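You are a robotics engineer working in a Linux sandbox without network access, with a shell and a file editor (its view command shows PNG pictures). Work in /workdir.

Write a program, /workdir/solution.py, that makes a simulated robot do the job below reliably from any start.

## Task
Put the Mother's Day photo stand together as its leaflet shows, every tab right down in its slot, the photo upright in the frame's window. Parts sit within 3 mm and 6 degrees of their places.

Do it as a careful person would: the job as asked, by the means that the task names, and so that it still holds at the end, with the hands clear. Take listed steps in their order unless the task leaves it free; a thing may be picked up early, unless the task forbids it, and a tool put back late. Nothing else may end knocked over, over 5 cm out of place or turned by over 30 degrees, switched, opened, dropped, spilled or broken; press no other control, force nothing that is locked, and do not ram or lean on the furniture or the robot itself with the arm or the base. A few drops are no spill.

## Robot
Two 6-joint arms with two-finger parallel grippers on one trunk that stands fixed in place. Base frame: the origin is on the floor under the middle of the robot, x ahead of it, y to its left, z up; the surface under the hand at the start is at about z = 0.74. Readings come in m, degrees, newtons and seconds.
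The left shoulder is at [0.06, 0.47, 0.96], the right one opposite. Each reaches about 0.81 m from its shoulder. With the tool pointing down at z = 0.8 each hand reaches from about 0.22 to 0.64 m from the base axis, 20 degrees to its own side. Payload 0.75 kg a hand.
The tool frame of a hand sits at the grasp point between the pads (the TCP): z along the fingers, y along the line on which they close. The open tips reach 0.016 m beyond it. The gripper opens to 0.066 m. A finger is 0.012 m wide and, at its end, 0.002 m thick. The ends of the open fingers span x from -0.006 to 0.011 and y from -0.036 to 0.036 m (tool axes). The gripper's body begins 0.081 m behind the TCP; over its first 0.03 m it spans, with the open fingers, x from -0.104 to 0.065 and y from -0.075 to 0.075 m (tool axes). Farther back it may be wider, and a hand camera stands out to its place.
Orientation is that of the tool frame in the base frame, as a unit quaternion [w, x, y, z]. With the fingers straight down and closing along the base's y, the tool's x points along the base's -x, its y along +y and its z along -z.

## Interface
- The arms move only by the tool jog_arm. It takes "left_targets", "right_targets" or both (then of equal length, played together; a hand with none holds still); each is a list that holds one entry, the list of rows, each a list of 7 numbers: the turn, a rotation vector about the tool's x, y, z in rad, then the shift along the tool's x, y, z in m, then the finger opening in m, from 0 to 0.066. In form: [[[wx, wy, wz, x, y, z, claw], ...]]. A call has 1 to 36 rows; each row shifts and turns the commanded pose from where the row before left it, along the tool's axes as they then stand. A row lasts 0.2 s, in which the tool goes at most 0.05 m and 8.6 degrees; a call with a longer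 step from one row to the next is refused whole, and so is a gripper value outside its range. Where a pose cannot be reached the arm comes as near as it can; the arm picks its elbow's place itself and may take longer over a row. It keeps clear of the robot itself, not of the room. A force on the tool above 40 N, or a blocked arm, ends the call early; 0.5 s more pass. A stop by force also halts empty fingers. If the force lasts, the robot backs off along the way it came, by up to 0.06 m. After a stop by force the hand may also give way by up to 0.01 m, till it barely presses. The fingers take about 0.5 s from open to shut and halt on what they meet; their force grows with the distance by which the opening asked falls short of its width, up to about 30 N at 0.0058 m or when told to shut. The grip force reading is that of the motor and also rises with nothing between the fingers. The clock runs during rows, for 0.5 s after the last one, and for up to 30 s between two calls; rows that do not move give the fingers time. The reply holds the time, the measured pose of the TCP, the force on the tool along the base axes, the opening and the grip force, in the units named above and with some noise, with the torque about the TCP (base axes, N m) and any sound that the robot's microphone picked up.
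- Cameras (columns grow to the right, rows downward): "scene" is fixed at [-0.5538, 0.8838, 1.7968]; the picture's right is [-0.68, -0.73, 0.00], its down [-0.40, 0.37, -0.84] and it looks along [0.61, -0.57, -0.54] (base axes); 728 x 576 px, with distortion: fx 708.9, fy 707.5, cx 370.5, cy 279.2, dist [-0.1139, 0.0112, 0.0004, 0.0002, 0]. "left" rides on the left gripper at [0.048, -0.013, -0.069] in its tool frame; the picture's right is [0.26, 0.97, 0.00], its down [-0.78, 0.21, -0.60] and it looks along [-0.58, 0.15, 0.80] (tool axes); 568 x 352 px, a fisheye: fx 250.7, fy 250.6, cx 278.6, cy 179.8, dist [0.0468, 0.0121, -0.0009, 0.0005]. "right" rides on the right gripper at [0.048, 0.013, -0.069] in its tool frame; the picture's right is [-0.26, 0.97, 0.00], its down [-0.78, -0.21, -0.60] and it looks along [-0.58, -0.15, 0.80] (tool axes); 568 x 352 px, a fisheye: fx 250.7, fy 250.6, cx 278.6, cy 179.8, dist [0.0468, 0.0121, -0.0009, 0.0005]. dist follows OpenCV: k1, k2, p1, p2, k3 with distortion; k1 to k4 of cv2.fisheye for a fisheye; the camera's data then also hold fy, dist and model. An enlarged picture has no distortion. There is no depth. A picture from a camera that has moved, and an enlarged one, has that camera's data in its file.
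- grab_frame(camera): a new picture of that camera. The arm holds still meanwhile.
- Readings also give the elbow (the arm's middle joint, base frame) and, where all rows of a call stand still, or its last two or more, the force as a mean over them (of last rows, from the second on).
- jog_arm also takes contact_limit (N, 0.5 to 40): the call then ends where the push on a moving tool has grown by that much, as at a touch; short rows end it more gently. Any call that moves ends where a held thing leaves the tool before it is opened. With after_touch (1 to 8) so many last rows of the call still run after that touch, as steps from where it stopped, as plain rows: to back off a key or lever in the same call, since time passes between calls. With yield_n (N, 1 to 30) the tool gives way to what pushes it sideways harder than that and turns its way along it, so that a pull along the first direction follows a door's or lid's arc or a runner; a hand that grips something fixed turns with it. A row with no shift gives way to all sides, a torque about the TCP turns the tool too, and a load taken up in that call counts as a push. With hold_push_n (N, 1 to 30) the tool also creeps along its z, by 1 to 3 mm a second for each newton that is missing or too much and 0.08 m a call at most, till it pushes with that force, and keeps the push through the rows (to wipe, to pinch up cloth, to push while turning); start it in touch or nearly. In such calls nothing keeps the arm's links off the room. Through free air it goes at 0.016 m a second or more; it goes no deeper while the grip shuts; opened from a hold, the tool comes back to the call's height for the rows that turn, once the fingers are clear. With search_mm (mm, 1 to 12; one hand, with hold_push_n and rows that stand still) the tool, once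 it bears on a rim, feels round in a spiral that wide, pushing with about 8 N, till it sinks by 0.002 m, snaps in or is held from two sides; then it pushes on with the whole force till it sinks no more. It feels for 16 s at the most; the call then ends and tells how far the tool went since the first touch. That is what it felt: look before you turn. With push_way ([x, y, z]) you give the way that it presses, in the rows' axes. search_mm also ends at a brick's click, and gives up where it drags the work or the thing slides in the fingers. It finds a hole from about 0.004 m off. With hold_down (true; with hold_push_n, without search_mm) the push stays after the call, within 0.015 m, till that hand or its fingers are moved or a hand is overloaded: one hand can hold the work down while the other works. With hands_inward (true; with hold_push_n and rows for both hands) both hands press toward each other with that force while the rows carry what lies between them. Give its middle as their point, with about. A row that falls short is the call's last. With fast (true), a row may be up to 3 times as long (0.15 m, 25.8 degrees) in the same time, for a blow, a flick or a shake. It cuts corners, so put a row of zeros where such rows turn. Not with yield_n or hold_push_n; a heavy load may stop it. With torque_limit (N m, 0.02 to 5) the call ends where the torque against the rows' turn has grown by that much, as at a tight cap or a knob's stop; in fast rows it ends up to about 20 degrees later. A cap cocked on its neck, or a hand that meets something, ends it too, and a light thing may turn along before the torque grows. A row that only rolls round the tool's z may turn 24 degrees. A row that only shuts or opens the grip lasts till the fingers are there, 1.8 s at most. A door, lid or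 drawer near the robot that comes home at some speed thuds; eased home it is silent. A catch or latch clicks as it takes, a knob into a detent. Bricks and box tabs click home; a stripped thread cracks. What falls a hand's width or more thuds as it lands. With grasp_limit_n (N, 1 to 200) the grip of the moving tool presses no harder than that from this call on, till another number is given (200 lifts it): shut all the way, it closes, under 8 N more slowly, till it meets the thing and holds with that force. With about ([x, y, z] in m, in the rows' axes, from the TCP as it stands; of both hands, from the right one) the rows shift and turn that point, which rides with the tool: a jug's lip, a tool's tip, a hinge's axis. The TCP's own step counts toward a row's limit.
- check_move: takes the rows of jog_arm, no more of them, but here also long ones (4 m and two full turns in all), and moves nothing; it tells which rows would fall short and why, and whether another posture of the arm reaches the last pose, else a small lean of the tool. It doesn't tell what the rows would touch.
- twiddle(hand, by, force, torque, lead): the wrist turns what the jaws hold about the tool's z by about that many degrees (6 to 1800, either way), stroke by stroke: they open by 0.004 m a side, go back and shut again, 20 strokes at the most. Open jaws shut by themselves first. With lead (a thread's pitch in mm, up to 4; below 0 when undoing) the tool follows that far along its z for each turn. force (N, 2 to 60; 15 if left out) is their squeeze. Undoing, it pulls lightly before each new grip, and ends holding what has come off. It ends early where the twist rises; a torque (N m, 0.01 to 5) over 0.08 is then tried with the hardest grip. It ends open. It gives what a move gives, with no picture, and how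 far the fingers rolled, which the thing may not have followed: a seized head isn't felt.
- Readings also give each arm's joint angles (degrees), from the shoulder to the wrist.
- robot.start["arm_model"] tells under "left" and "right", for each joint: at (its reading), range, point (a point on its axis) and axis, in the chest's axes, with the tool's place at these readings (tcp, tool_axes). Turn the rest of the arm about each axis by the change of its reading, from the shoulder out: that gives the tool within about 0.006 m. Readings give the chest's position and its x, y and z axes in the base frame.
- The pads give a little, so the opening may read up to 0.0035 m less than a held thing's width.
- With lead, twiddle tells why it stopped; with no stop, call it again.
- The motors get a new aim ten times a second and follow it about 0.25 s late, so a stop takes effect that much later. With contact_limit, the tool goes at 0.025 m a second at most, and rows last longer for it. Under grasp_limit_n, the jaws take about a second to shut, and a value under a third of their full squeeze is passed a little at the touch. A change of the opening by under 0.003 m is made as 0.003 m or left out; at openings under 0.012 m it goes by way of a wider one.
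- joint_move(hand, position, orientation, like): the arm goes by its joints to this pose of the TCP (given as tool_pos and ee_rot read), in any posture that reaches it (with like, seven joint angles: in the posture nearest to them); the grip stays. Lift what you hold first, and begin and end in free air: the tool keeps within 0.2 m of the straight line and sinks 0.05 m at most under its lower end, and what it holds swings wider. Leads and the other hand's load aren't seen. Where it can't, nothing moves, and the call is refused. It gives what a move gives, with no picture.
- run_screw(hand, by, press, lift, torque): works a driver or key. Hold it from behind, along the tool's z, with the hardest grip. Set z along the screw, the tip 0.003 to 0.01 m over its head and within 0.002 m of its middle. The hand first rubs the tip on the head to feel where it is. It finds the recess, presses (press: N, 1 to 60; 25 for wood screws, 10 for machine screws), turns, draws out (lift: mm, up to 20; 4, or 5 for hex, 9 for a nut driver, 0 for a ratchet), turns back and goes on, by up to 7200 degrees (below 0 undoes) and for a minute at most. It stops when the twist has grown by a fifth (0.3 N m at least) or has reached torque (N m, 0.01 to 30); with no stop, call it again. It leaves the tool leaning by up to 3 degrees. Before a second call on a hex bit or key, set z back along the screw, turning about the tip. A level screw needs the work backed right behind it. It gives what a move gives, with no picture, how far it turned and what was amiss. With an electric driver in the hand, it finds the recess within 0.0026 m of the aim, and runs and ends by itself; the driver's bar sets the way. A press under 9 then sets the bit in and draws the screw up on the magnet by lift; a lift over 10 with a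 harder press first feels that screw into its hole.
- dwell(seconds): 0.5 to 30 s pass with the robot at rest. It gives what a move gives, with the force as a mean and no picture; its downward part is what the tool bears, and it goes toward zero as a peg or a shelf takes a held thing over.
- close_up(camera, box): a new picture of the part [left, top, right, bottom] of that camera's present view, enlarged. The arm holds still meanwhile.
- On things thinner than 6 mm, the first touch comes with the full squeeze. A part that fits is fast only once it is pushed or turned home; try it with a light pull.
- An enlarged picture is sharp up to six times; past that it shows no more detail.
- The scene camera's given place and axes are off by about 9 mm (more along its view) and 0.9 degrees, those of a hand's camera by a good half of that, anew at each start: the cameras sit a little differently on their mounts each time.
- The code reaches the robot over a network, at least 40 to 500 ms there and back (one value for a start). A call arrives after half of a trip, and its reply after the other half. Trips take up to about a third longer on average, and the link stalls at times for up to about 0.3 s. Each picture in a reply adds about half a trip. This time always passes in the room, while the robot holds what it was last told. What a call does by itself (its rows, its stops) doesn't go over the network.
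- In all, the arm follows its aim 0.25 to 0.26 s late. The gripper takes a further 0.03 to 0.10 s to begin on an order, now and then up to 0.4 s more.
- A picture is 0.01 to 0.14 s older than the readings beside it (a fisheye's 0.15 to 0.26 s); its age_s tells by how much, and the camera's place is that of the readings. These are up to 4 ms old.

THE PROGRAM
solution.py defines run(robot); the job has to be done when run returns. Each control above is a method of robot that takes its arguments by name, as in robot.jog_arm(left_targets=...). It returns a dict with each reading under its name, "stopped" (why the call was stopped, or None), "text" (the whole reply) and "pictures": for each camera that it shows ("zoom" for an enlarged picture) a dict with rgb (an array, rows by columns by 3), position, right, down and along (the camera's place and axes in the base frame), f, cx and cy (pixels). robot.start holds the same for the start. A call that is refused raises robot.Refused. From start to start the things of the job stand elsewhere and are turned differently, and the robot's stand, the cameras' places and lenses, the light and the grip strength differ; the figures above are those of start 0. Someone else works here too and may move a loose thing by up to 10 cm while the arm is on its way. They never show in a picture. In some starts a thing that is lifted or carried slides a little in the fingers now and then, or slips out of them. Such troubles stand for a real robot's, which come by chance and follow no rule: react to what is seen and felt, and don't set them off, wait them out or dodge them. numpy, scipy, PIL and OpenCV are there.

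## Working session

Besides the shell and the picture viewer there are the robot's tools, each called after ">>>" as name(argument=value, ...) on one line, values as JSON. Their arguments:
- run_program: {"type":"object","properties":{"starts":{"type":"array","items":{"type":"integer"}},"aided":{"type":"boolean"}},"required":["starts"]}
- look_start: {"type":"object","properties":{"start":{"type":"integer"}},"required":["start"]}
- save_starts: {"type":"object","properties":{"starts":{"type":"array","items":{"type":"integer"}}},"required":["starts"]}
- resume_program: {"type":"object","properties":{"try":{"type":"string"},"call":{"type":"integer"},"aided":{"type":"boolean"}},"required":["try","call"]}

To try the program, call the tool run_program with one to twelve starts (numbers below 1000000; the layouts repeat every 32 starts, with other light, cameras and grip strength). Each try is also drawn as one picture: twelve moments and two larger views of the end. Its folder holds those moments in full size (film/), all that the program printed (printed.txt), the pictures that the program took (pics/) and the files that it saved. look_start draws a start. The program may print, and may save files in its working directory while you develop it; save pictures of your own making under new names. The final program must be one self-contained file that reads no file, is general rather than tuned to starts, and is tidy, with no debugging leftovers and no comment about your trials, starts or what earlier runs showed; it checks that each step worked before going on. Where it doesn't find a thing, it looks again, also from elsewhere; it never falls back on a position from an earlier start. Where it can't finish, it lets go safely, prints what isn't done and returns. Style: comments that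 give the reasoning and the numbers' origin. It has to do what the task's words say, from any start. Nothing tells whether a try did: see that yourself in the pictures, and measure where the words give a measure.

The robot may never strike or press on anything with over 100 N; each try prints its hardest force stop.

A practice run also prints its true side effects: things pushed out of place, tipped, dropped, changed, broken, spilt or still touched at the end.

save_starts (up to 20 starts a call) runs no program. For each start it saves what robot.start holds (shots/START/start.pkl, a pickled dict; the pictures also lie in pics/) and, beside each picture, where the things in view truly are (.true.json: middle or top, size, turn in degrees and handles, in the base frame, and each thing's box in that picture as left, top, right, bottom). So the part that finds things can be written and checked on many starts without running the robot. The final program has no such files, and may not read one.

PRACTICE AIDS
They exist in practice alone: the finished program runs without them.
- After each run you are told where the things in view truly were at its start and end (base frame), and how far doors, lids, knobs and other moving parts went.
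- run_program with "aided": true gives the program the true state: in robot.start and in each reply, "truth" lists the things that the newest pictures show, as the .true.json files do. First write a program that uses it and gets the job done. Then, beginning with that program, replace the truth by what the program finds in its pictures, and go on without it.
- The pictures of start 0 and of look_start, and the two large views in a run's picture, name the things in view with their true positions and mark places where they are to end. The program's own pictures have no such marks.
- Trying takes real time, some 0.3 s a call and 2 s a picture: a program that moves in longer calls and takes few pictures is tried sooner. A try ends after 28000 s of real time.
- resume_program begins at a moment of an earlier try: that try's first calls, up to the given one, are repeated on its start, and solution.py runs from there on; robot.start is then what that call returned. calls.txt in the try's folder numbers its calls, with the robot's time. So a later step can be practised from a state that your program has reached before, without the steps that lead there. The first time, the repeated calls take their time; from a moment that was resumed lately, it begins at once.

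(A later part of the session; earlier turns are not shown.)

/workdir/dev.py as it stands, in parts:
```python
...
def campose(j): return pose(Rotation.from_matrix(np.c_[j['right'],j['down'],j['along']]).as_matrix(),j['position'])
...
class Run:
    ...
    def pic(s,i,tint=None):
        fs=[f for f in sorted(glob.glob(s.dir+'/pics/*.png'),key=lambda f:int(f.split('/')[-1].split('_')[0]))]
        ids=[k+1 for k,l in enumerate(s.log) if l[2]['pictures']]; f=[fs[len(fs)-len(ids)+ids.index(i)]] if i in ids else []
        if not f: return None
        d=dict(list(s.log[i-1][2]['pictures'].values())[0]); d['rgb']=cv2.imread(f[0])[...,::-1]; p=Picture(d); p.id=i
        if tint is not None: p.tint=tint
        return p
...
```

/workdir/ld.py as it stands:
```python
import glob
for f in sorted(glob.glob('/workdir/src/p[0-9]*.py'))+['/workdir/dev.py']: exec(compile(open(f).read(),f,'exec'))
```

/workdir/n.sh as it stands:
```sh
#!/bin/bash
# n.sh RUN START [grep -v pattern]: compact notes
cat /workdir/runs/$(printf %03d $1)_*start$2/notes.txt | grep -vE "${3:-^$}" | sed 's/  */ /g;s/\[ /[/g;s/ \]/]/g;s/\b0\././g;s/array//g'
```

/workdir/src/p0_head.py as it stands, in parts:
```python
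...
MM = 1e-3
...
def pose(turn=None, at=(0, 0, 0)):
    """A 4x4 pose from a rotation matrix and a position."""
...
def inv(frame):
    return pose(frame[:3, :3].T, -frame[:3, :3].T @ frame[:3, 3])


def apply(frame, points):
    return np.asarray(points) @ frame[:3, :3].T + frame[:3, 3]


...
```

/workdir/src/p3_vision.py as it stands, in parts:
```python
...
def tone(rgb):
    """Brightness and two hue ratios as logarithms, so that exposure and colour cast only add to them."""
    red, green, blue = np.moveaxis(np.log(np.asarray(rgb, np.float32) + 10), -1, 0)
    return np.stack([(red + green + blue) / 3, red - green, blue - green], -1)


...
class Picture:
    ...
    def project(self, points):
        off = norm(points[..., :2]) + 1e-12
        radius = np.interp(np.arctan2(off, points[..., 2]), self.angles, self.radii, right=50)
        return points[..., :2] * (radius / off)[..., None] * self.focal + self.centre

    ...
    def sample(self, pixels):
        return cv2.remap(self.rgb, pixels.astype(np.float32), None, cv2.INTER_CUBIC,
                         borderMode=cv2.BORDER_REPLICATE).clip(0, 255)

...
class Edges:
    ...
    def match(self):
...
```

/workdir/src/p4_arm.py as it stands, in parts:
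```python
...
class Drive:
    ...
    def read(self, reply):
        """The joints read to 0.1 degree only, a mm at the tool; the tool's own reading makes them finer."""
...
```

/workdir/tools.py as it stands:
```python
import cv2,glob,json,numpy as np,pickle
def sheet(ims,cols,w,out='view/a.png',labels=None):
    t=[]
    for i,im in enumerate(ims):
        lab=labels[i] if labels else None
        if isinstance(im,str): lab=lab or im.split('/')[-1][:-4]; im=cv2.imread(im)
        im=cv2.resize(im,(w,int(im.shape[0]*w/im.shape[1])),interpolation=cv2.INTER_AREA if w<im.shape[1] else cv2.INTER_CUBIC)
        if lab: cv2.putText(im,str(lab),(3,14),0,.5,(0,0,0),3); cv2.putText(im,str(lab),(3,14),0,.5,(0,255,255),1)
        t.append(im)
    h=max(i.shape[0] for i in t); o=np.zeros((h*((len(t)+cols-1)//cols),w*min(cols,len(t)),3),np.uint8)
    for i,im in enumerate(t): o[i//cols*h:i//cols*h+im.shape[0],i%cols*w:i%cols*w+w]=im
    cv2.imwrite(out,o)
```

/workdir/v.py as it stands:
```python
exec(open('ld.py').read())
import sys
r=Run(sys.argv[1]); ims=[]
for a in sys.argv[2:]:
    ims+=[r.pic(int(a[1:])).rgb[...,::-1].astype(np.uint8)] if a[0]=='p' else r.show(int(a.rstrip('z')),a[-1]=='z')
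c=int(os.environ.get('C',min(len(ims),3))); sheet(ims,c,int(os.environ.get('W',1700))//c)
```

```bash
cd /workdir && ./n.sh 29 12 'cam |checkpoint|sighting' | awk -F'[][]' '$2>=262 && $2<=330'; echo ------; ./n.sh 29 57 'cam |checkpoint|sighting' | awk -F'[][]' '$2>=190 && $2<=245'
```

```text
[274] CYCLES 18.9/1.3 19.1/.6 19.2/.5 19.2/.0 19.5/.2 19.5/.3 18.9/1.1 18.9/.6 19.0/.7 19.2/.4
[276] shut 19.20 18.00 .50 
[278] holding 1.86 19.20
[281] holding .35 19.20
[288] views [-65. 133. 77.] [-136. 20. 104.]
[288] fit257 base .84 484 [. -. .39 .19 .22 .]
[288] fit258 planter .77 550 [1.44 -.18 -.23 .15 -.44 -.96]
[288] fit259 planter .91 184 [-.02 -. -. -.09 .77 .22]
[288] fit260 planter .97 167 [-. . . .2 .2 -.18]
[288] fit261 second short rose .67 135 [-.67 16.91 1.59 .15 -.48 2.31]
[288] seen True True [-15.68 10.17 -.23 -7.17 -7.14 15.51]
[290] near [.08 -.91 3.81] peck [.07 .18 -.19 .68 -.16 -1.36] [-2.3 -.9 2.4]
[291] sink [-.33 -.11 .34 -.16 .49 -4.23] [-4.3 -1.3 3.5]
[293] views [-137. 21. 105.]
[293] fit263 base .99 328 [. . -.23 -.17 .05 .]
[293] fit264 planter .95 264 [-.49 -.34 -.09 -.04 -.2 .31]
[293] fit265 planter .96 147 [-. . -. .01 .06 -.1]
[293] fit266 second short rose .70 44 [-.04 3.63 -.62 1.09 .07 .4]
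[293] seen True True [-3.3 1.51 .66 -.19 -2. -5.5]
[294] sink [.54 -.47 .02 .88 -.49 -10.94] [-4.2 .3 7.6]
[295] sink [.39 -.37 .21 1.05 1.48 -12.9] [-4.1 -1.1 6.8]
[296] sink [-.04 -.21 -.05 1.88 2.28 -14.7] [-3.2 -1.3 4.7]
[296] IN second short rose 1
[300] holding EMPTY .00
[302] views [-136. 21. 105.]
[302] fit269 base .99 343 [. . -.01 .04 -.03 .]
[302] fit270 planter .98 267 [-.28 -.09 -.08 -.05 -.1 .07]
[302] fit271 planter .99 150 [-. . -. .02 .06 -.09]
[302] fit272 second short rose .05 82 [-1. .12 . .01 .11 -.52]
[302] seen True False [-. . . -. . -20.]
[302] ADVANCE second short rose 
[314] fit276 base .65 1193 [-. -. -.19 1.21 .53 .]
[314] fit277 second short rose .06 248 [.18 -.97 .01 -.1 -.03 .13]
[314] fit278 second short rose .13 289 [-.31 -.95 .01 -.1 .03 2.15]
[314] fit279 second short rose .11 298 [1.2 -.33 .01 -.04 -.13 .91]
[314] fit280 second short rose .12 321 [1.29 1.48 . .16 -.11 -1.6]
[314] fit281 second short rose .14 285 [.42 -.86 .01 -.09 -.09 .05]
[314] fit282 part .36 87 [-3.93 3.94 .58 -.79 .82 .75]
[314] fit283 part .29 73 [-.71 .33 .09 -.05 -.11 .04]
[314] fit284 part .28 81 [-4.31 1.51 -.38 -1.17 .54 .95]
[314] fit285 part .30 74 [.01 .3 .15 .23 -.05 .17]
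[314] fit286 part .00 1 [. . . . . .]
[314] fit287 part .00 1 [. . . . . .]
[314] fit288 part .00 4 [. . . . . .]
[314] fit289 part .00 4 [. . . . . .]
[314] fit290 part .00 0 [. . . . . .]
[314] fit291 part .00 0 [. . . . . .]
[314] fit292 part .00 0 [. . . . . .]
[314] fit293 part .00 0 [. . . . . .]
[314] fit294 part .00 0 [. . . . . .]
[314] fit295 part .00 0 [. . . . . .]
[314] fit296 part .18 62 [-.74 -2.85 -.12 1.97 -.44 -.19]
[314] fit297 part .14 63 [-.28 -.89 -.01 .21 -.06 -.]
[314] fit298 part .00 3 [. . . . . .]
[314] fit299 part .00 3 [. . . . . .]
[314] fit300 part .00 2 [. . . . . .]
[314] fit301 part .00 2 [. . . . . .]
[323] fit305 base .88 105 [. -. .21 -1.04 -.18 .]
[323] fit306 part .26 19 [.27 .22 -. -.09 -.07 .04]
[323] fit307 part .20 20 [.04 .02 .02 .01 -.08 -.]
[323] fit308 part .82 82 [.58 1.9 .1 -.03 .23 -.69]
[323] fit309 part .81 85 [-.02 .17 .02 .07 .04 -.02]
[323] fit310 part .00 2 [. . . . . .]
[323] fit311 part .00 2 [. . . . . .]
[323] fit312 part .00 3 [. . . . . .]
[323] fit313 part .00 3 [. . . . . .]
[323] fit314 part .00 4 [. . . . . .]
[323] fit315 part .00 4 [. . . . . .]
[323] fit316 part .00 6 [. . . . . .]
[323] fit317 part .00 6 [. . . . . .]
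[323] fit318 part .00 0 [. . . . . .]
[323] fit319 part .00 0 [. . . . . .]
[323] fit320 part .00 1 [. . . . . .]
[323] fit321 part .00 1 [. . . . . .]
------
[193] views [-148. 48. 34.] [-56. 34. 122.]
[193] fit175 base .85 931 [-. -. -.14 -.3 .39 .]
[193] fit176 planter .71 718 [.37 .53 .55 .5 -.87 -.97]
[193] fit177 planter .67 251 [-. .01 . .34 .11 -.14]
[193] fit178 planter .87 238 [. . -. -.05 .11 -.38]
[193] fit179 first short rose .44 142 [.22 .84 -.52 3.23 -.06 .96]
[193] fit180 first short rose .36 135 [-1.22 -.99 2.91 3.85 1.13 1.17]
[193] seen True False [-.58 -.69 -.17 -.82 -.38 11.84]
[199] views [-56. 35. 122.] [-76. 134. 43.]
[199] fit183 base .78 757 [-. -. .04 -.06 .06 .]
[199] fit184 planter .80 686 [-.19 .45 -.03 -.91 .61 2.04]
[199] fit185 planter .79 237 [-. . -. .11 -.13 .27]
[199] fit186 planter .94 222 [.01 .01 .01 .24 -.25 -.25]
[199] fit187 first short rose .78 179 [-.38 .29 .91 1.98 .68 .69]
[199] seen True True [-.42 -.11 -.18 -1.59 -1.15 7.74]
[201] near [-.54 -.14 3.67] peck [.02 .33 -.03 -.01 -.11 -2.65] [-4.2 -2. 2.4]
[202] sink [.27 -.23 -.19 1.47 .15 -5.75] [-.7 -.5 1.6]
[204] views [-75. 134. 41.]
[204] fit189 base .91 120 [-. -. .11 1.03 -4.28 .]
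[204] fit190 planter .71 360 [.78 -.44 .55 .64 .7 -.52]
[204] fit191 planter .71 241 [. . .01 .04 -.05 -.21]
[204] fit192 first short rose .88 102 [-.22 -.3 .55 .45 -.05 -.06]
[204] seen True True [-.05 .71 -.86 -.26 4.22 -5.93]
[206] holding .64 19.70
[211] views [-77. 138. 42.] [-226. -4. 113.]
[211] fit196 base .78 467 [. . -.18 -.28 .05 -.]
[211] fit197 planter .57 607 [-1.13 -.12 -1.47 -.23 .06 -.6]
[211] fit198 planter .87 229 [.02 .03 .01 .85 -.67 -.38]
[211] fit199 planter .75 214 [. . . .03 -. -.05]
[211] fit200 first short rose .86 194 [.21 .44 -.53 -.13 .85 -.43]
[211] seen True True [.12 -.26 1.55 -.26 -1.78 9.59]
[213] near [1.48 .08 5.53] peck [.13 -.14 -.17 .8 .88 -1.92] [-.2 .4 2.2]
[214] sink [.25 -.22 .35 .08 2.04 -4.11] [-3.2 -1.7 2.5]
[216] views [-225. -5. 114.]
[216] fit202 base .96 344 [-. -. .04 -.2 4.7 .]
[216] fit203 planter .99 281 [.75 .02 1.01 -.04 -1.11 .09]
[216] fit204 planter 1.00 209 [. . -. -.01 -.01 -.03]
[216] fit205 first short rose .72 65 [.09 1.27 -.27 .75 -.05 .09]
[216] seen True True [-1.8 -.18 -.71 .5 -2.44 -5.06]
[217] sink [.02 .09 -.32 -.04 -2.49 -17.59] [-3.8 -1.2 2.1]
[217] IN first short rose 2
[221] holding EMPTY -.79
[223] views [-225. -8. 114.]
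[223] fit208 base .99 350 [-. -. .04 -.16 -.04 .]
[223] fit209 planter .96 290 [-.1 -.08 -.14 -. -.03 .04]
[223] fit210 planter .99 208 [-. . -. .01 .02 -.02]
[223] fit211 first short rose .01 67 [-.17 .18 . .01 .02 .74]
[223] seen True False [-. . -. . . -20.]
[223] ADVANCE first short rose 
[234] fit215 base .77 1036 [-. . .14 -.39 -.57 .01]
[234] fit216 first short rose .03 218 [-.03 .51 -.02 .07 .02 -.34]
[234] fit217 first short rose .04 247 [.1 .23 -. .01 -.02 -.94]
[234] fit218 first short rose .04 270 [.35 -.24 .01 -.02 -.04 -.98]
[234] fit219 first short rose .06 318 [-.07 -.38 .01 .04 -.01 -.27]
[234] fit220 first short rose .03 221 [.09 .27 . .05 . .12]
[234] fit221 part .68 233 [-1.03 .13 -.12 -.76 .09 .9]
[234] fit222 part .72 252 [-.06 .19 -.2 .12 .01 .01]
[234] fit223 part .72 241 [-.2 -.02 -2. -.68 -.5 .54]
[234] fit224 part .72 239 [-.02 -.09 -.49 -.05 -. -.]
[234] fit225 part .00 1 [. . . . . .]
[234] fit226 part .00 1 [. . . . . .]
[234] fit227 part .00 4 [. . . . . .]
[234] fit228 part .00 4 [. . . . . .]
[234] fit229 part .62 8 [.5 .05 -.11 -.06 1.21 .81]
[234] fit230 part .00 7 [. . . . . .]
[234] fit231 part .00 5 [. . . . . .]
[234] fit232 part .00 5 [. . . . . .]
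[234] PLAN first short rose 4.55 [('right', .018000000000000002, ([.99, . , -.13]))]
[239] fit234 first short rose .80 69 [.01 -.02 -.33 .63 .32 -.]
[242] pick [-.34 .08 -.05 -.12 2.31 -1.94]
```

```bash
cd /workdir && cat src/p2_kit.py
```

```text
# ---------------------------------------------------------------- the kit
# All sizes are the kit's own, in mm, measured in close-ups. The board's frame has its origin on the floor
# under the middle of the slotted base, x toward the leaflet and z up.

TABLE_TOP, MAT_TOP, RACK_TOP = 740, 749, 763
TAB, POCKET = 13, 6.5  # the depth of the slots, and of the pocket for the planter

# Middle and size, along x and y.
SLOTS = {
    'strut': (34, 55, 22.45, 7.2), 'frame': (8, 55, 10.95, 60.45), 'dress': (22, -60, 7.15, 26.45),
    'left': (-35, 93, 6.45, 16.45), 'middle': (-35, 56, 6.45, 16.45), 'right': (-35, 19, 6.45, 16.45),
    'planter': (-31, -87, 24.45, 54.45)}
RACKS = [(-5, -265, 30, 200), (70, -335, 60, 34), (85, -235, 34, 80), (85, 265, 34, 150), (0, 265, 30, 110),
         (-85, 265, 30, 120)]


def slab(x, y, depth, width, zs, colour=None):
    return block(span(x, depth), span(y, width), zs, colour)


def spot(x, y, z):
    return shift(np.array([x, y, z]) * MM)


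BOARD = [Body(name, shape, np.eye(4)) for name, shape in [
    ('mat', Shape(slab(-40, 0, 340, 760, (MAT_TOP - 0.02, MAT_TOP), 'mat'),
                  slab(-40, 0, 340, 760, (TABLE_TOP, MAT_TOP - 0.02), 'card'), pitch=5)),
    ('rack', Shape(slab(-90, -265, 26, 160, (MAT_TOP, 767), 'wood'), pitch=2.5)),
    *[('rack', Shape(slab(*plan, (MAT_TOP, RACK_TOP), 'wood'), pitch=2.5)) for plan in RACKS]]]
MAT = BOARD[0]
ROOM = [Body('table', Shape(block((-250, 590), (-640, 610), (710, TABLE_TOP), 'table'), pitch=500), np.eye(4)),
        Body('wall', Shape(block((-900, 590), (-740, -640), (0, 2000), 'unknown'), pitch=500, margin=10),
             np.eye(4))]

# An A3 sheet that leans on its stand; the origin is the middle of its lower edge.
LEAFLET = Shape(Solid([(x, y, z) for y in (-210, 210) for x, z in ((0, 0), (135, 265), (137, 265), (2, 0))], 'paper'),
                Solid([(x, y, z) for y in (-205, 205) for x, z in ((3, 0), (137, 260), (193, 0))], 'unknown'),
                pitch=8, margin=6)


def tab(thickness, width, height, colour):
    """A tab with its end at z = 0. Its corners are cut off by 1.5 mm, but nothing leads it in across its thickness."""
    return plate(thickness, mirrored([(width / 2 - 1.5, 0), (width / 2, 1.5), (width / 2, height)]), colour)


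def cutout(thickness, colour, *outlines, shoulder=TAB):
    """Flat convex pieces, with z counted from the shoulder above the tab."""
    return [plate(thickness, [(y, z + shoulder) for y, z in outline], colour) for outline in outlines]


def both_sides(outline):
    return [[(side * y, z) for y, z in outline] for side in (1, -1)]


class Grip:
    """The tool's pose in a part's frame, the part's width there, the opening to ask for, and how much worse than
    the best grip it is. A `light` one asks for no less than that width."""

    def __init__(self, tool, width, shut, cost):
        self.tool, self.width, self.shut, self.cost, self.light = tool, width, shut, cost, shut >= width


def grips(point, line, width, past, cost=0.0, shut=0.0):
    """The grips that close on a point along a line, the tips `past` mm beyond it, from all sides round that line."""
    found = []
    for angle, side in itertools.product(np.arange(-180, 180, 7.5), (1, -1)):
        along = rot(line * angle * DEG) @ unit(line * line[2] - Z)
        turn = np.c_[np.cross(side * line, along), side * line, along]
        tool = pose(turn, (np.array(point) + along * past) * MM) @ shift(-FINGERTIP)
        found.append(Grip(tool, width * MM, shut * MM, cost + (angle / 100) ** 2))
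    return found


class Kind:
    """A kind of part. Its frame has z up, as it stands at last, and the origin at the end that goes in first.

    carry: how far in the hand has to lead it, if less than all the way; turns: how many turns about z leave it
    the same; aside: how far before its place it is brought down; rests: how it lies on a table, if not on
    either face, as a turn in degrees and the origin's height."""

    def __init__(self, solids, holds=(), carry=TAB, turns=1, aside=0, rests=()):
        self.shape, self.carry, self.aside = Shape(*solids), carry * MM, aside * MM
        self.rise = self.carry + 0.025  # how far it goes straight up or down at its places
        self.turns = np.array([pose(rot(Z * 2 * np.pi * i / turns)) for i in range(turns)])
        self.round = turns > 2
        flat = Y if self.shape.high[0] < self.shape.high[1] else X
        rests = rests or [(flat * angle, self.shape.high[:2].min() / MM) for angle in (90, -90)]
        self.rests = [pose(rot(turn * DEG), Z * height * MM) for turn, height in rests]
        self.middle = (self.shape.low + self.shape.high) / 2
        self.grips = sum(holds, [])[::min(turns, 2)]  # half a turn of the part does for half a turn of the hand


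def rose(stem, colour, rest):
    """It is taken by the bloom, since on the thin stem the fingers would come with their full squeeze. The petals
    stand out to 20.3 mm and give by 2 mm a newton, so an opening of 19 mm holds some 30 times its weight."""
    kind = Kind([lathe([(1.1, 0), (2, 2), (2, stem)], 'green', 10),
                 lathe([(2, stem), (9.1, stem + 4.3)], 'green'),
                 lathe([(8.2, stem + 4.3), (9.4, stem + 16), (3.5, stem + 18)], colour)],
                [grips((0, 0, stem + 11), Y, 18, past, cost, 19) for past, cost in ((4, 0), (2, 2))],
                carry=14, turns=24, rests=[rest])
    marks = kind.shape.marks
    kind.shape.marks = marks[marks[:, 0, 2] < (stem + 15.5) * MM]  # the petals' rim is too wavy to go by
    return kind


FINGERTIP = np.array([2.5, 0, 16]) * MM  # the middle of the fingers' ends, in the tool's frame

BASE = Kind(
    [slab(0, 0, 110, 250, (19.98, 20), 'mint'), slab(0, 0, 110, 250, (0, 19.98), 'flutes'),
     *[slab(*plan, (20 - (POCKET if name == 'planter' else TAB), 20)) for name, plan in SLOTS.items()]])
BASE_RIM = Kind(  # the strip in front of the planter's pocket
    [slab(-49.1, -87, 11.8, 54, (20 - POCKET, 20), 'mint')], [grips((-49.1, -87, 18), X, 11.8, 1)], carry=0)
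STRUT = Kind(
    [Solid([(x, y, z) for y in span(0, 6.7) for x, z in outline], 'card') for outline in (
        mirrored([(9.5, 0), (11, 1.5), (11, TAB)]), [(-20, TAB), (18, TAB), (18, 19), (-12, 98), (-20, 98)])],
    [grips((-5, 0, 48), Y, 6.7, 5), grips((-12, 0, 75), Y, 6.7, 5, 0.4), grips((-15, 0, 89), Y, 6.7, 4, 0.7)])
FRAME = Kind(
    [tab(10.5, 60, TAB, 'teal'), slab(0, 0, 10.5, 113, (TAB, TAB + 150), 'teal'),
     slab(-2.75, 0, 9, 68.5, (TAB + 23, TAB + 127)), slab(0, 0, 3.5, 80.7, (TAB + 14, TAB + 150))],
    [grips((0, y, TAB + 138), X, 10.5, 6, abs(y) / 30) for y in (0, -25, 25)], aside=10)
PHOTO = Kind(
    [tab(2.4, 80, 122, 'paper'), slab(-1.2, 0, 0.04, 73.2, (5, 117), 'unknown')],
    [grips((0, y, 108), X, 2.4, 6, abs(y) / 30) for y in (0, -25, 25)], carry=92)
CREST = Kind(
    [tab(3.05, 80, 11, 'card'), slab(0, 0, 10.5, 90, (11, 18), 'teal'),
     *cutout(6, 'red', *both_sides([(0, 7), (4.5, 7), *(circle(12, 24) + (11, 30))]), shoulder=11)],
    [grips((0, 0, 35), X, 6, 6), *[grips((0, y, 42), X, 6, 5, 0.6) for y in (15, -15)]], carry=11)
DRESS = Kind(
    [tab(6.7, 26, TAB, 'navy'), lathe([(3, TAB + 158), (3, TAB + 166), (1.8, TAB + 168)], 'wood', 12),
     *cutout(6.7, 'navy', *map(mirrored, (
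         [(23, 0), (23, 5), (6.5, 12)], [(6.5, 12), (6.5, 44)],
         [(33.4, 44), (33.3, 57), (31.3, 72), (27, 85), (20.5, 97.5), (12.7, 109)],
         [(12.7, 109), (13.2, 116)], [(13.2, 116), (16.7, 129), (17.7, 136)],
         [(17.7, 136), (22.2, 143), (15, 147.5), (7.3, 150)], [(7.3, 150), (7.3, 158)]))),
     *[slab(-4.8, 0, 3, width, span(TAB + z, 3.6), 'unknown') for width, z in ((60, 49), (24, 109))]],  # pearls
    [grips((0, 0, TAB + 75), X, 6.7, 6), grips((0, 0, TAB + 130), X, 6.7, 6, 0.6)])
HAT = Kind(
    [lathe([(21.5, 0), (21.5, 1.1), (11, 2.2)], 'straw', 32), lathe([(11, 2.2), (11, 6.2)], 'pink'),
     lathe([(10.6, 6.2), (10.2, 13), (7.8, 15.8)], 'straw')],
    [grips((0, 0, 11), Y, 21, 3.5, shut=16)], carry=10, turns=24, rests=[(0 * Y, 0)])  # about 13 N
LETTER_M = Kind(
    [tab(6, 16, TAB, 'gold'),
     *cutout(6, 'gold', mirrored([(16, 0), (16, 4)]), *both_sides([(9, 4), (16, 4), (16, 32), (9, 32)]),
             *both_sides([(0, 8.5), (9, 21), (9, 32), (8, 32), (0, 19.5)]))],
    [grips((0, 0, TAB + 20), Y, 32, 5), grips((0, 0, TAB + 27), Y, 32, 4, 0.3), grips((0, 0, TAB + 16), X, 6, 4, 0.2)])
LETTER_O = Kind(
    [tab(6, 16, TAB, 'gold'), *cutout(6, 'gold', mirrored([(16, 0), (16, 4)]), circle(15.25, 32) + (0, 17)),
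     *cutout(7, None, circle(1, 24) * (7.5, 8.5) + (0, 17))],
    [*[grips((0, 0, TAB + 17), rot(X * lean * DEG) @ Y, 30.5, 5) for lean in (0, -15, 15)],
     grips((0, 0, TAB + 29), X, 6, 5, 0.2)])
PLANTER = Kind(
    [slab(0, 0, 22.9, 52.9, (0, 1.5), 'box'), slab(0, 0, 24, 54, (1.5, 18), 'box'),
     slab(0, 0, 24, 54, (18, 23), 'pink'), slab(0, 0, 24, 54, (23, 27.98), 'box'),
     slab(0, 0, 24, 54, (27.98, 28), 'soil'), *[lathe([(2.3, 8), (2.3, 28)], None, 12, 0, y) for y in (-17, 0, 17)]],
    [grips((0, 0, 21), X, 24, 5, shut=19), grips((0, 0, 20), Y, 54, 5, 0.3, shut=49.5)],  # about 20 N
    carry=POCKET, turns=2, rests=[(0 * Y, 0), (90 * Y, 12)])
SHORT_ROSE = rose(34, 'pink', (86 * Y, 6.5))
TALL_ROSE = rose(56, 'red', (83 * Y, 1.5))
# The roses again, with places for fingers that stay open on both sides of the stem.
BY_THE_STEM = {kind: Kind(kind.shape.solids, [grips((0, 0, z), Y, 4, 2.5) for z in places], carry=0, turns=24)
               for kind, places in ((SHORT_ROSE, (24, 10)), (TALL_ROSE, (46, 30)))}


class Socket:
    """A place for a part: its pose in the host's frame when it is about to go in, and how far down it then goes."""

    def __init__(self, host, at, depth=0):
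        self.host, self.at, self.depth = host, at, depth * MM

    def pose(self, sunk=0.0):
        return self.host.pose @ shift(-Z * min(sunk, self.depth)) @ self.at

    @property
    def seat(self):
        return self.pose(self.depth)


class Part(Body):
    """A part of the kit. `home` is the socket that it belongs in, `visited` are all that it may be in, and `socket`
    is the one that it has been seen in. Unless it is `known`, its pose means nothing."""

    def __init__(self, name, kind, home, start=None):
        super().__init__(name, kind.shape, start.seat if start else np.eye(4))
        self.kind, self.home, self.socket, self.known = kind, home, start, bool(start)
        self.visited, self.doubted, self.tries = [start] if start else [], False, 0

    @property
    def middle(self):
        return apply(self.pose, self.kind.middle)

    def settle(self):
        """Notes which socket the part is in, by the task's own measure less a little for that of the cameras."""
        offs = [(socket, inv(socket.seat) @ self.pose) for socket in self.visited if socket.depth]
        self.socket = next((socket for socket, off in offs
                            if norm(off[:3, 3]) < 2.5 * MM and off[2, 2] > np.cos(5.5 * DEG)), None)


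def slot(base, name, yaw=0):
    return Socket(base, spot(*SLOTS[name][:2], 20) @ pose(rot(Z * yaw * DEG)), POCKET if name == 'planter' else TAB)


def rack(x, y, depth=TAB):
    return Socket(MAT, spot(x, y, RACK_TOP), depth)


def kit():
    """The parts in the leaflet's order. Those that come in a rack stand there as they will in the stand."""
    base = Part('base', BASE, None, Socket(MAT, spot(0, 0, MAT_TOP)))
    frame = Part('frame', FRAME, slot(base, 'frame'), rack(85, 265))
    dress = Part('dress form', DRESS, slot(base, 'dress'), rack(85, -235))
    planter = Part('planter', PLANTER, slot(base, 'planter'))
    return [base,
            Part('strut', STRUT, slot(base, 'strut'), rack(70, -335)),
            frame,
            Part('photo', PHOTO, Socket(frame, spot(0, 0, TAB + 150), 136), rack(0, 265, 14)),
            Part('heart crest', CREST, Socket(frame, spot(0, 0, TAB + 150), 11), rack(-85, 265, 11)),
            dress,
            Part('hat', HAT, Socket(dress, spot(0, 0, TAB + 168), 10)),
            # The O goes first: there is no room for fingers round it between the two Ms.
            Part('letter O', LETTER_O, slot(base, 'middle'), rack(-5, -330)),
            Part('left letter M', LETTER_M, slot(base, 'left'), rack(-5, -265)),
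            Part('right letter M', LETTER_M, slot(base, 'right'), rack(-5, -200)),
            planter,
            Part('first short rose', SHORT_ROSE, Socket(planter, spot(0, 17, 28), 20)),
            Part('second short rose', SHORT_ROSE, Socket(planter, spot(0, -17, 28), 20)),
            Part('tall rose', TALL_ROSE, Socket(planter, spot(0, 0, 28), 20))]
```

```bash
cd /workdir && C=4 W=1700 python3 v.py 29.12 261z 266z 272z && cp view/a.png view/b.png && C=4 W=1700 python3 v.py 29.57 192z 200z 205z 211z 202z 189z 197z
```

```text
261 0.67 135 [-0.67 16.91  1.59  0.15 -0.48  2.31]
266 0.7 44 [-0.04  3.63 -0.62  1.09  0.07  0.4 ]
272 0.05 82 [-1.    0.12  0.    0.01  0.11 -0.52]
192 0.88 102 [-0.22 -0.3   0.55  0.45 -0.05 -0.06]
200 0.86 194 [ 0.21  0.44 -0.53 -0.13  0.85 -0.43]
205 0.72 65 [ 0.09  1.27 -0.27  0.75 -0.05  0.09]
211 0.01 67 [-0.17  0.18  0.    0.01  0.02  0.74]
202 0.96 344 [-0.   -0.    0.04 -0.2   4.7   0.  ]
189 0.91 120 [-0.   -0.    0.11  1.03 -4.28  0.  ]
197 0.57 607 [-1.13 -0.12 -1.47 -0.23  0.06 -0.6 ]
```

View /workdir/view/b.png

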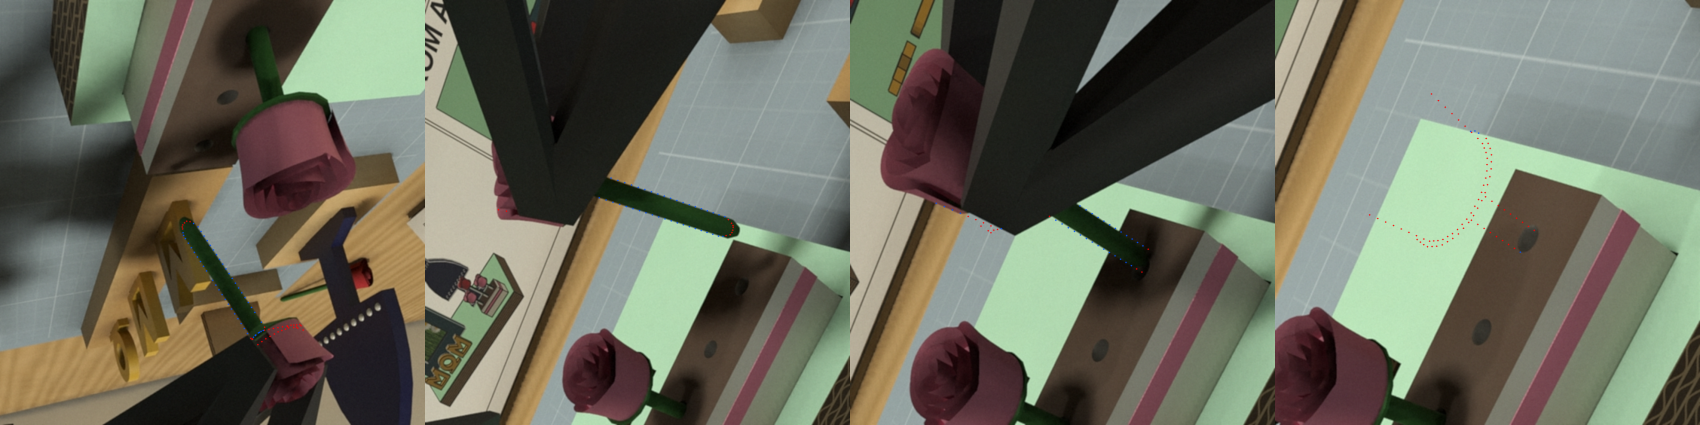

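View /workdir/view/a.png

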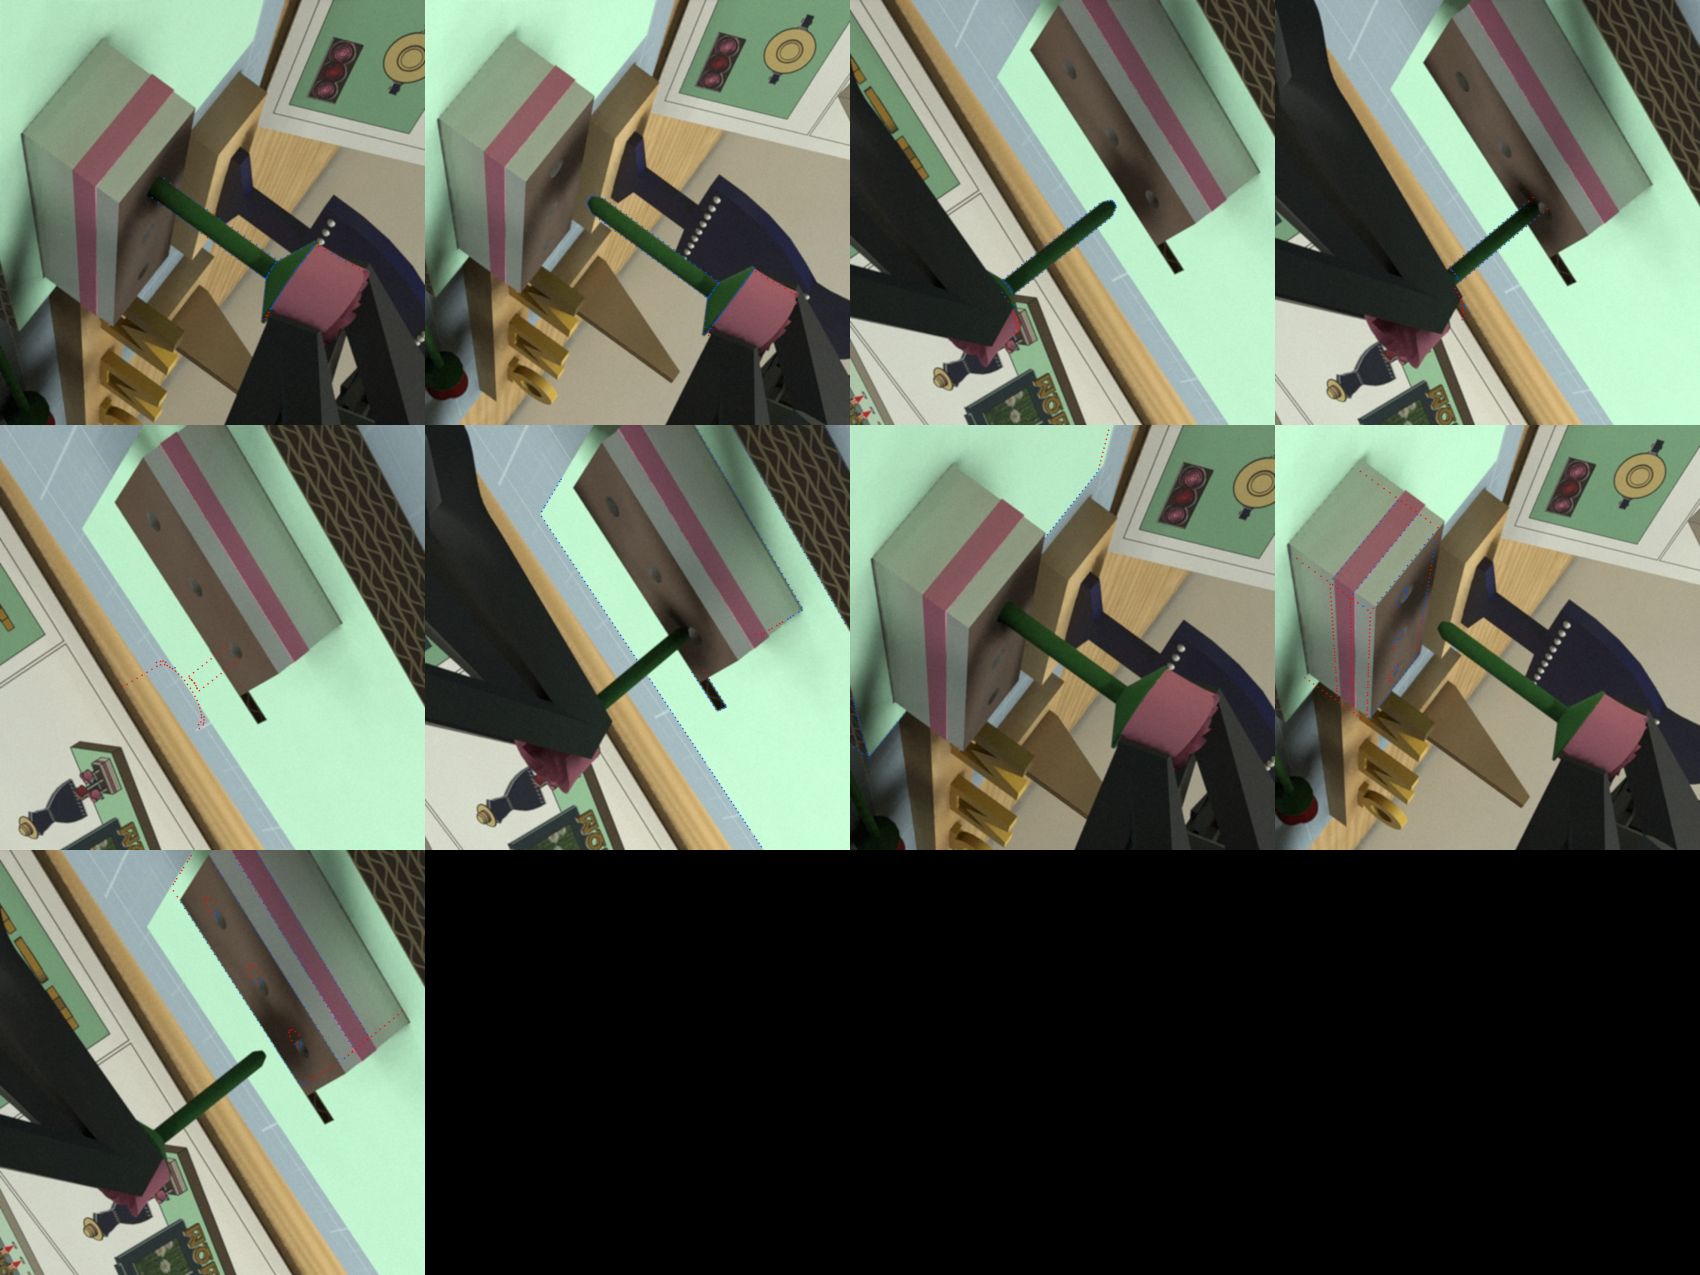

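```bash
cd /workdir && cat dev.py | head -70; cat > h1.py <<'E'
exec(open('ld.py').read())
import re,glob
ims=[]
for st in (3,4,12,19,21,57):
    r=Run(f'29.{st}')
    for l in open(glob.glob(f'runs/029_*start{st}/notes.txt')[0]):
        m=re.match(r'\[(\d+)\] holding (EMPTY )?(\S+)',l)
        if m:
            p=r.pic(int(m[1])); im=p.rgb[40:200,200:360,::-1].astype(np.uint8).copy()
            cv2.putText(im,f"{st}.{m[1]} {'E' if m[2] else ''}{m[3]}",(2,14),0,.5,(0,255,255),1); ims.append(im)
print(len(ims)); sheet(ims,13,135)
E
python3 h1.py
```

```text
from tools import *
import time,os
np.set_printoptions(precision=2,suppress=True,linewidth=170)
def loadpic(fn):
    j=json.load(open(fn[:-3]+'json')); j['rgb']=cv2.imread(fn)[...,::-1]; return j
def campose(j): return pose(Rotation.from_matrix(np.c_[j['right'],j['down'],j['along']]).as_matrix(),j['position'])
def picgroups(run):
    out=[]
    for fn in sorted(glob.glob(run+'/pics/*.png'),key=lambda f:int(f.split('/')[-1].split('_')[0])):
        if 'scene' in fn or '/000_' in fn: continue
        if 'zoom' in fn: out[-1][1].append(loadpic(fn))
        else: out.append((fn.split('_')[-1][:-4],[loadpic(fn)]))
    return out
def draw(view,pic,bodies,others=(),fit=None,s=2):
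    im=cv2.resize(pic.rgb[...,::-1].astype(np.uint8),None,fx=s,fy=s,interpolation=cv2.INTER_CUBIC)
    if fit is None:
        e=Edges(view,pic,bodies,others,2,3)
        for p in e.start: cv2.circle(im,tuple(((p+.5)*s*16-8).astype(int).tolist()),10,(255,0,255),-1,cv2.LINE_AA,4)
    else:
      for e in fit.edges:
        if e.picture is pic:
            for p,h in zip(e.start+fit.slopes(e)[0][:,None]*e.across,e.hit): cv2.circle(im,tuple(((p+.5)*s*16-8).astype(int).tolist()),12*s,(255,80,0) if h else (0,0,255),-1,cv2.LINE_AA,4)
    return im
def ortho(view,o,u,v,ur,vr,ppm,grid=10,gain=1):
    a,b=np.meshgrid(np.arange(ur[0]*ppm,ur[1]*ppm)/ppm,np.arange(vr[1]*ppm,vr[0]*ppm,-1)/ppm)
    P=apply(inv(view.pose),(np.array(o)+a[...,None]*np.array(u)+b[...,None]*np.array(v))/1000); out=np.zeros(a.shape+(3,),np.uint8)
    for c in view.pictures:
        p=c.project(P); m=c.shows(p,1); out[m]=((c.sample(p)[...,::-1]/255)**(1/gain)*255)[m]
    if grid:
        ov=out.copy()
        for g in range(-1000,1000,grid):
            cv2.line(ov,(int((g-ur[0])*ppm),0),(int((g-ur[0])*ppm),9999),(255,0,255),1); cv2.line(ov,(0,int((vr[1]-g)*ppm)),(9999,int((vr[1]-g)*ppm)),(255,0,255),1)
        out=cv2.addWeighted(out,.7,ov,.3,0)
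        for g in range(-1000,1000,grid):
            for col,w in (((0,0,0),2),((0,255,255),1)):
                cv2.putText(out,str(g),(int((g-ur[0])*ppm)-8,10),0,.35,col,w); cv2.putText(out,str(g),(0,int((vr[1]-g)*ppm)+4),0,.35,col,w)
    return out
def truth(s):
    out={}
    for f in glob.glob(f'/workdir/shots/{s%32}/pics/*.true.json'):
        for t in json.load(open(f))['things']:
            if t['centre'] not in [u['centre'] for u in out.get(t['name'],[])]: out.setdefault(t['name'],[]).append(t)
    return out
def origin(s): return np.array(truth(s)['pocket frame'][0]['centre'])*[1,1,0]-[.085,.265,0]
def startof(s): return pickle.load(open(f'/workdir/shots/{s}/start.pkl','rb'))
class Fake:
    def __init__(s,n): s.start=startof(n)
def truepose(t,kind,O):
    c=np.array(t['centre'])-O; y=t['yaw']*DEG
    if kind in(SHORT_ROSE,TALL_ROSE): R=rot(Z*(y-np.pi/2))@rot(Y*t['tilt']*DEG)
    elif kind is PLANTER: R=rot(Z*(y+np.pi/2))@rot(Y*t['tilt']*DEG*(t['tilt']>60))
    else: R=np.eye(3)
    return pose(R,c-R@kind.middle)
def why(pl,place,n=12):
    """list IK-feasible entries at a place with the limiting pair"""
    pl.rc=getattr(pl,'rc',None) if hasattr(pl,'rc') else np.stack([pl.reach_costs(a) for a in pl.arms],-1); c=pl.rc[place]; out=[]
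    for i in np.argsort(c.ravel())[:n]:
        t,g,a=np.unravel_index(i,c.shape)
        if not np.isfinite(c[t,g,a]): break
        T=pl.tools[place,t,g]; gr=pl.kind.grips[g]; arm=pl.arms[a]; q=arm.true.joints(T)
        m=min((clearance([b],[o]),b.name,o.name) for b in arm.bodies(q,gr.width+.006) for o in pl.obstacles[place]+[Body('part',pl.kind.shape,pl.places[place]@pl.kind.turns[t])])
        out.append(f"  {arm.side[0]} g{g} w{gr.width*1000:.0f} z{T[:3,2]} x{T[:3,0]} c{c[t,g,a]:.1f} {m[0]*1000:.1f} {m[1]}/{m[2]}")
    print('\n'.join(out))
NAMES={'little sun hat':['hat'],'matchbox planter':['planter'],'short paper rose':['first short rose','second short rose'],'tall paper rose':['tall rose']}
def truekit(s):
    P=kit(); by={p.name:p for p in P}; t=truth(s)
    for n,l in NAMES.items():
        for m,u in zip(l,t[n]): by[m].put(truepose(u,by[m].kind,origin(s)))
    if s%32==8: by['tall rose'].put(truepose(dict(u,yaw=62),TALL_ROSE,origin(s)))
    for n,T in seen(s).items():
77
```

View /workdir/view/a.png

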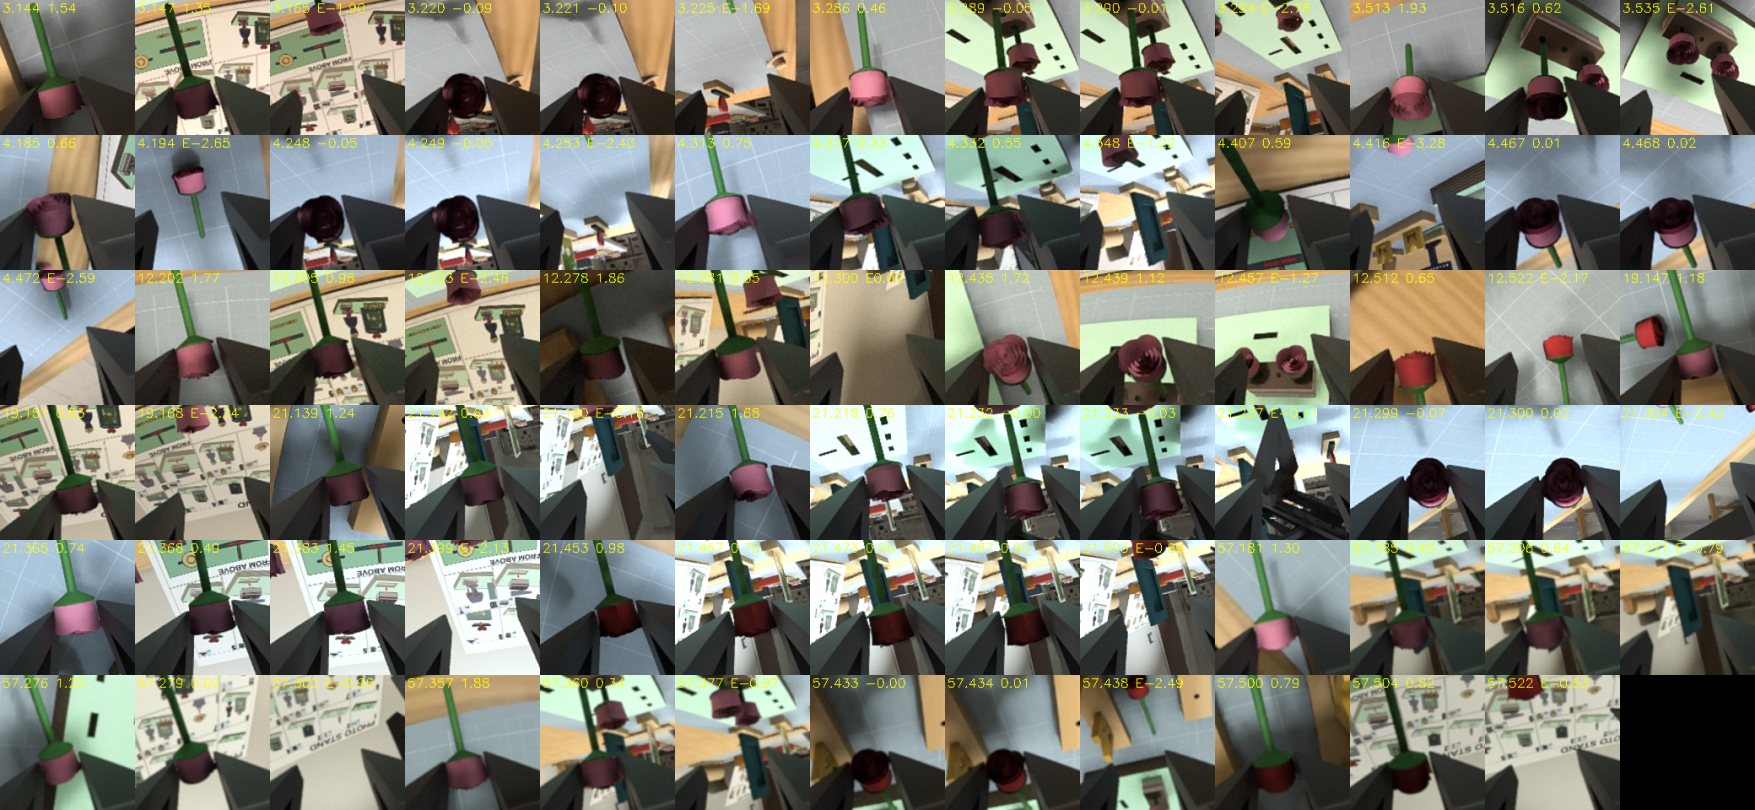

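```bash
cd /workdir && sed -n '1,/^def tone/p' src/p3_vision.py; sed -n '/^class Run/,/^def /p' dev.py; cat > h2.py <<'E'
exec(open('ld.py').read())
import re,glob
out={0:[],1:[]}
for st in (3,4,12,19,21,57):
    r=Run(f'29.{st}')
    for l in open(glob.glob(f'runs/029_*start{st}/notes.txt')[0]):
        m=re.match(r'\[(\d+)\] holding (EMPTY )?(\S+)',l)
        if m:
            p=r.pic(int(m[1])); n,k,o=r.log[int(m[1])-1]; side=k['camera']; j=o['pictures'][side]
            q=o[side+'_ee_rot']; T=pose(Rotation.from_quat([*q[1:],q[0]]).as_matrix(),o[side+'_tool_pos'])
            pts=apply(inv(campose(j))@T,np.array([(2.5+x,y,12) for x in range(-6,7,2) for y in range(-6,7,2)])*MM)
            t=tone(p.sample(p.project(pts)[None]))[0]
            out[bool(m[2])].append(np.median(t,0))
for k in out: print(k,np.array(out[k])[np.argsort(np.array(out[k])[:,1])].T)
E
python3 h2.py
```

```text
# ---------------------------------------------------------------- vision

def tone(rgb):
class Run:
    def __init__(s,n):
        n,_,st=str(n).partition('.'); s.dir=sorted(glob.glob(f'/workdir/runs/{int(n):03d}_*'+('start'+st if st else '')))[0]; s.log,s.fits,s.moves=pickle.load(open(s.dir+'/log.pkl','rb'))
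    def pic(s,i,tint=None):
        fs=[f for f in sorted(glob.glob(s.dir+'/pics/*.png'),key=lambda f:int(f.split('/')[-1].split('_')[0]))]
        ids=[k+1 for k,l in enumerate(s.log) if l[2]['pictures']]; f=[fs[len(fs)-len(ids)+ids.index(i)]] if i in ids else []
        if not f: return None
        d=dict(list(s.log[i-1][2]['pictures'].values())[0]); d['rgb']=cv2.imread(f[0])[...,::-1]; p=Picture(d); p.id=i
        if tint is not None: p.tint=tint
        return p
    def args(s,k):
        f=s.fits[k]; B=lambda l:[Body(n,SHAPES[i],T) for n,i,T in l]
        views=[View([p for p in (s.pic(*x) for x in ps) if p],T,B(rp)) for ps,T,rp in f['views']]
        return views,B(f['targets']),B(f['others']),f['frame'],f['prior']
    def fit(s,k): return Fit(*s.args(k),*s.fits[k]['a'],**s.fits[k]['k'])
    def show(s,k,zoom=False):
        f=s.fit(k); print(k,round(f.share,2),f.count,f.step/UNITS)
        return [draw(v,p,None,fit=f) for v in f.views for p in v.pictures if not(zoom and p.model)]
def loadstate(fn,robot=None):Traceback (most recent call last):
  File "/workdir/h2.py", line 10, in <module>
    q=o[side+'_ee_rot']; T=pose(Rotation.from_quat([*q[1:],q[0]]).as_matrix(),o[side+'_tool_pos'])
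      ~^^^^^^^^^^^^^^^^
KeyError: 'right_ee_rot'
```

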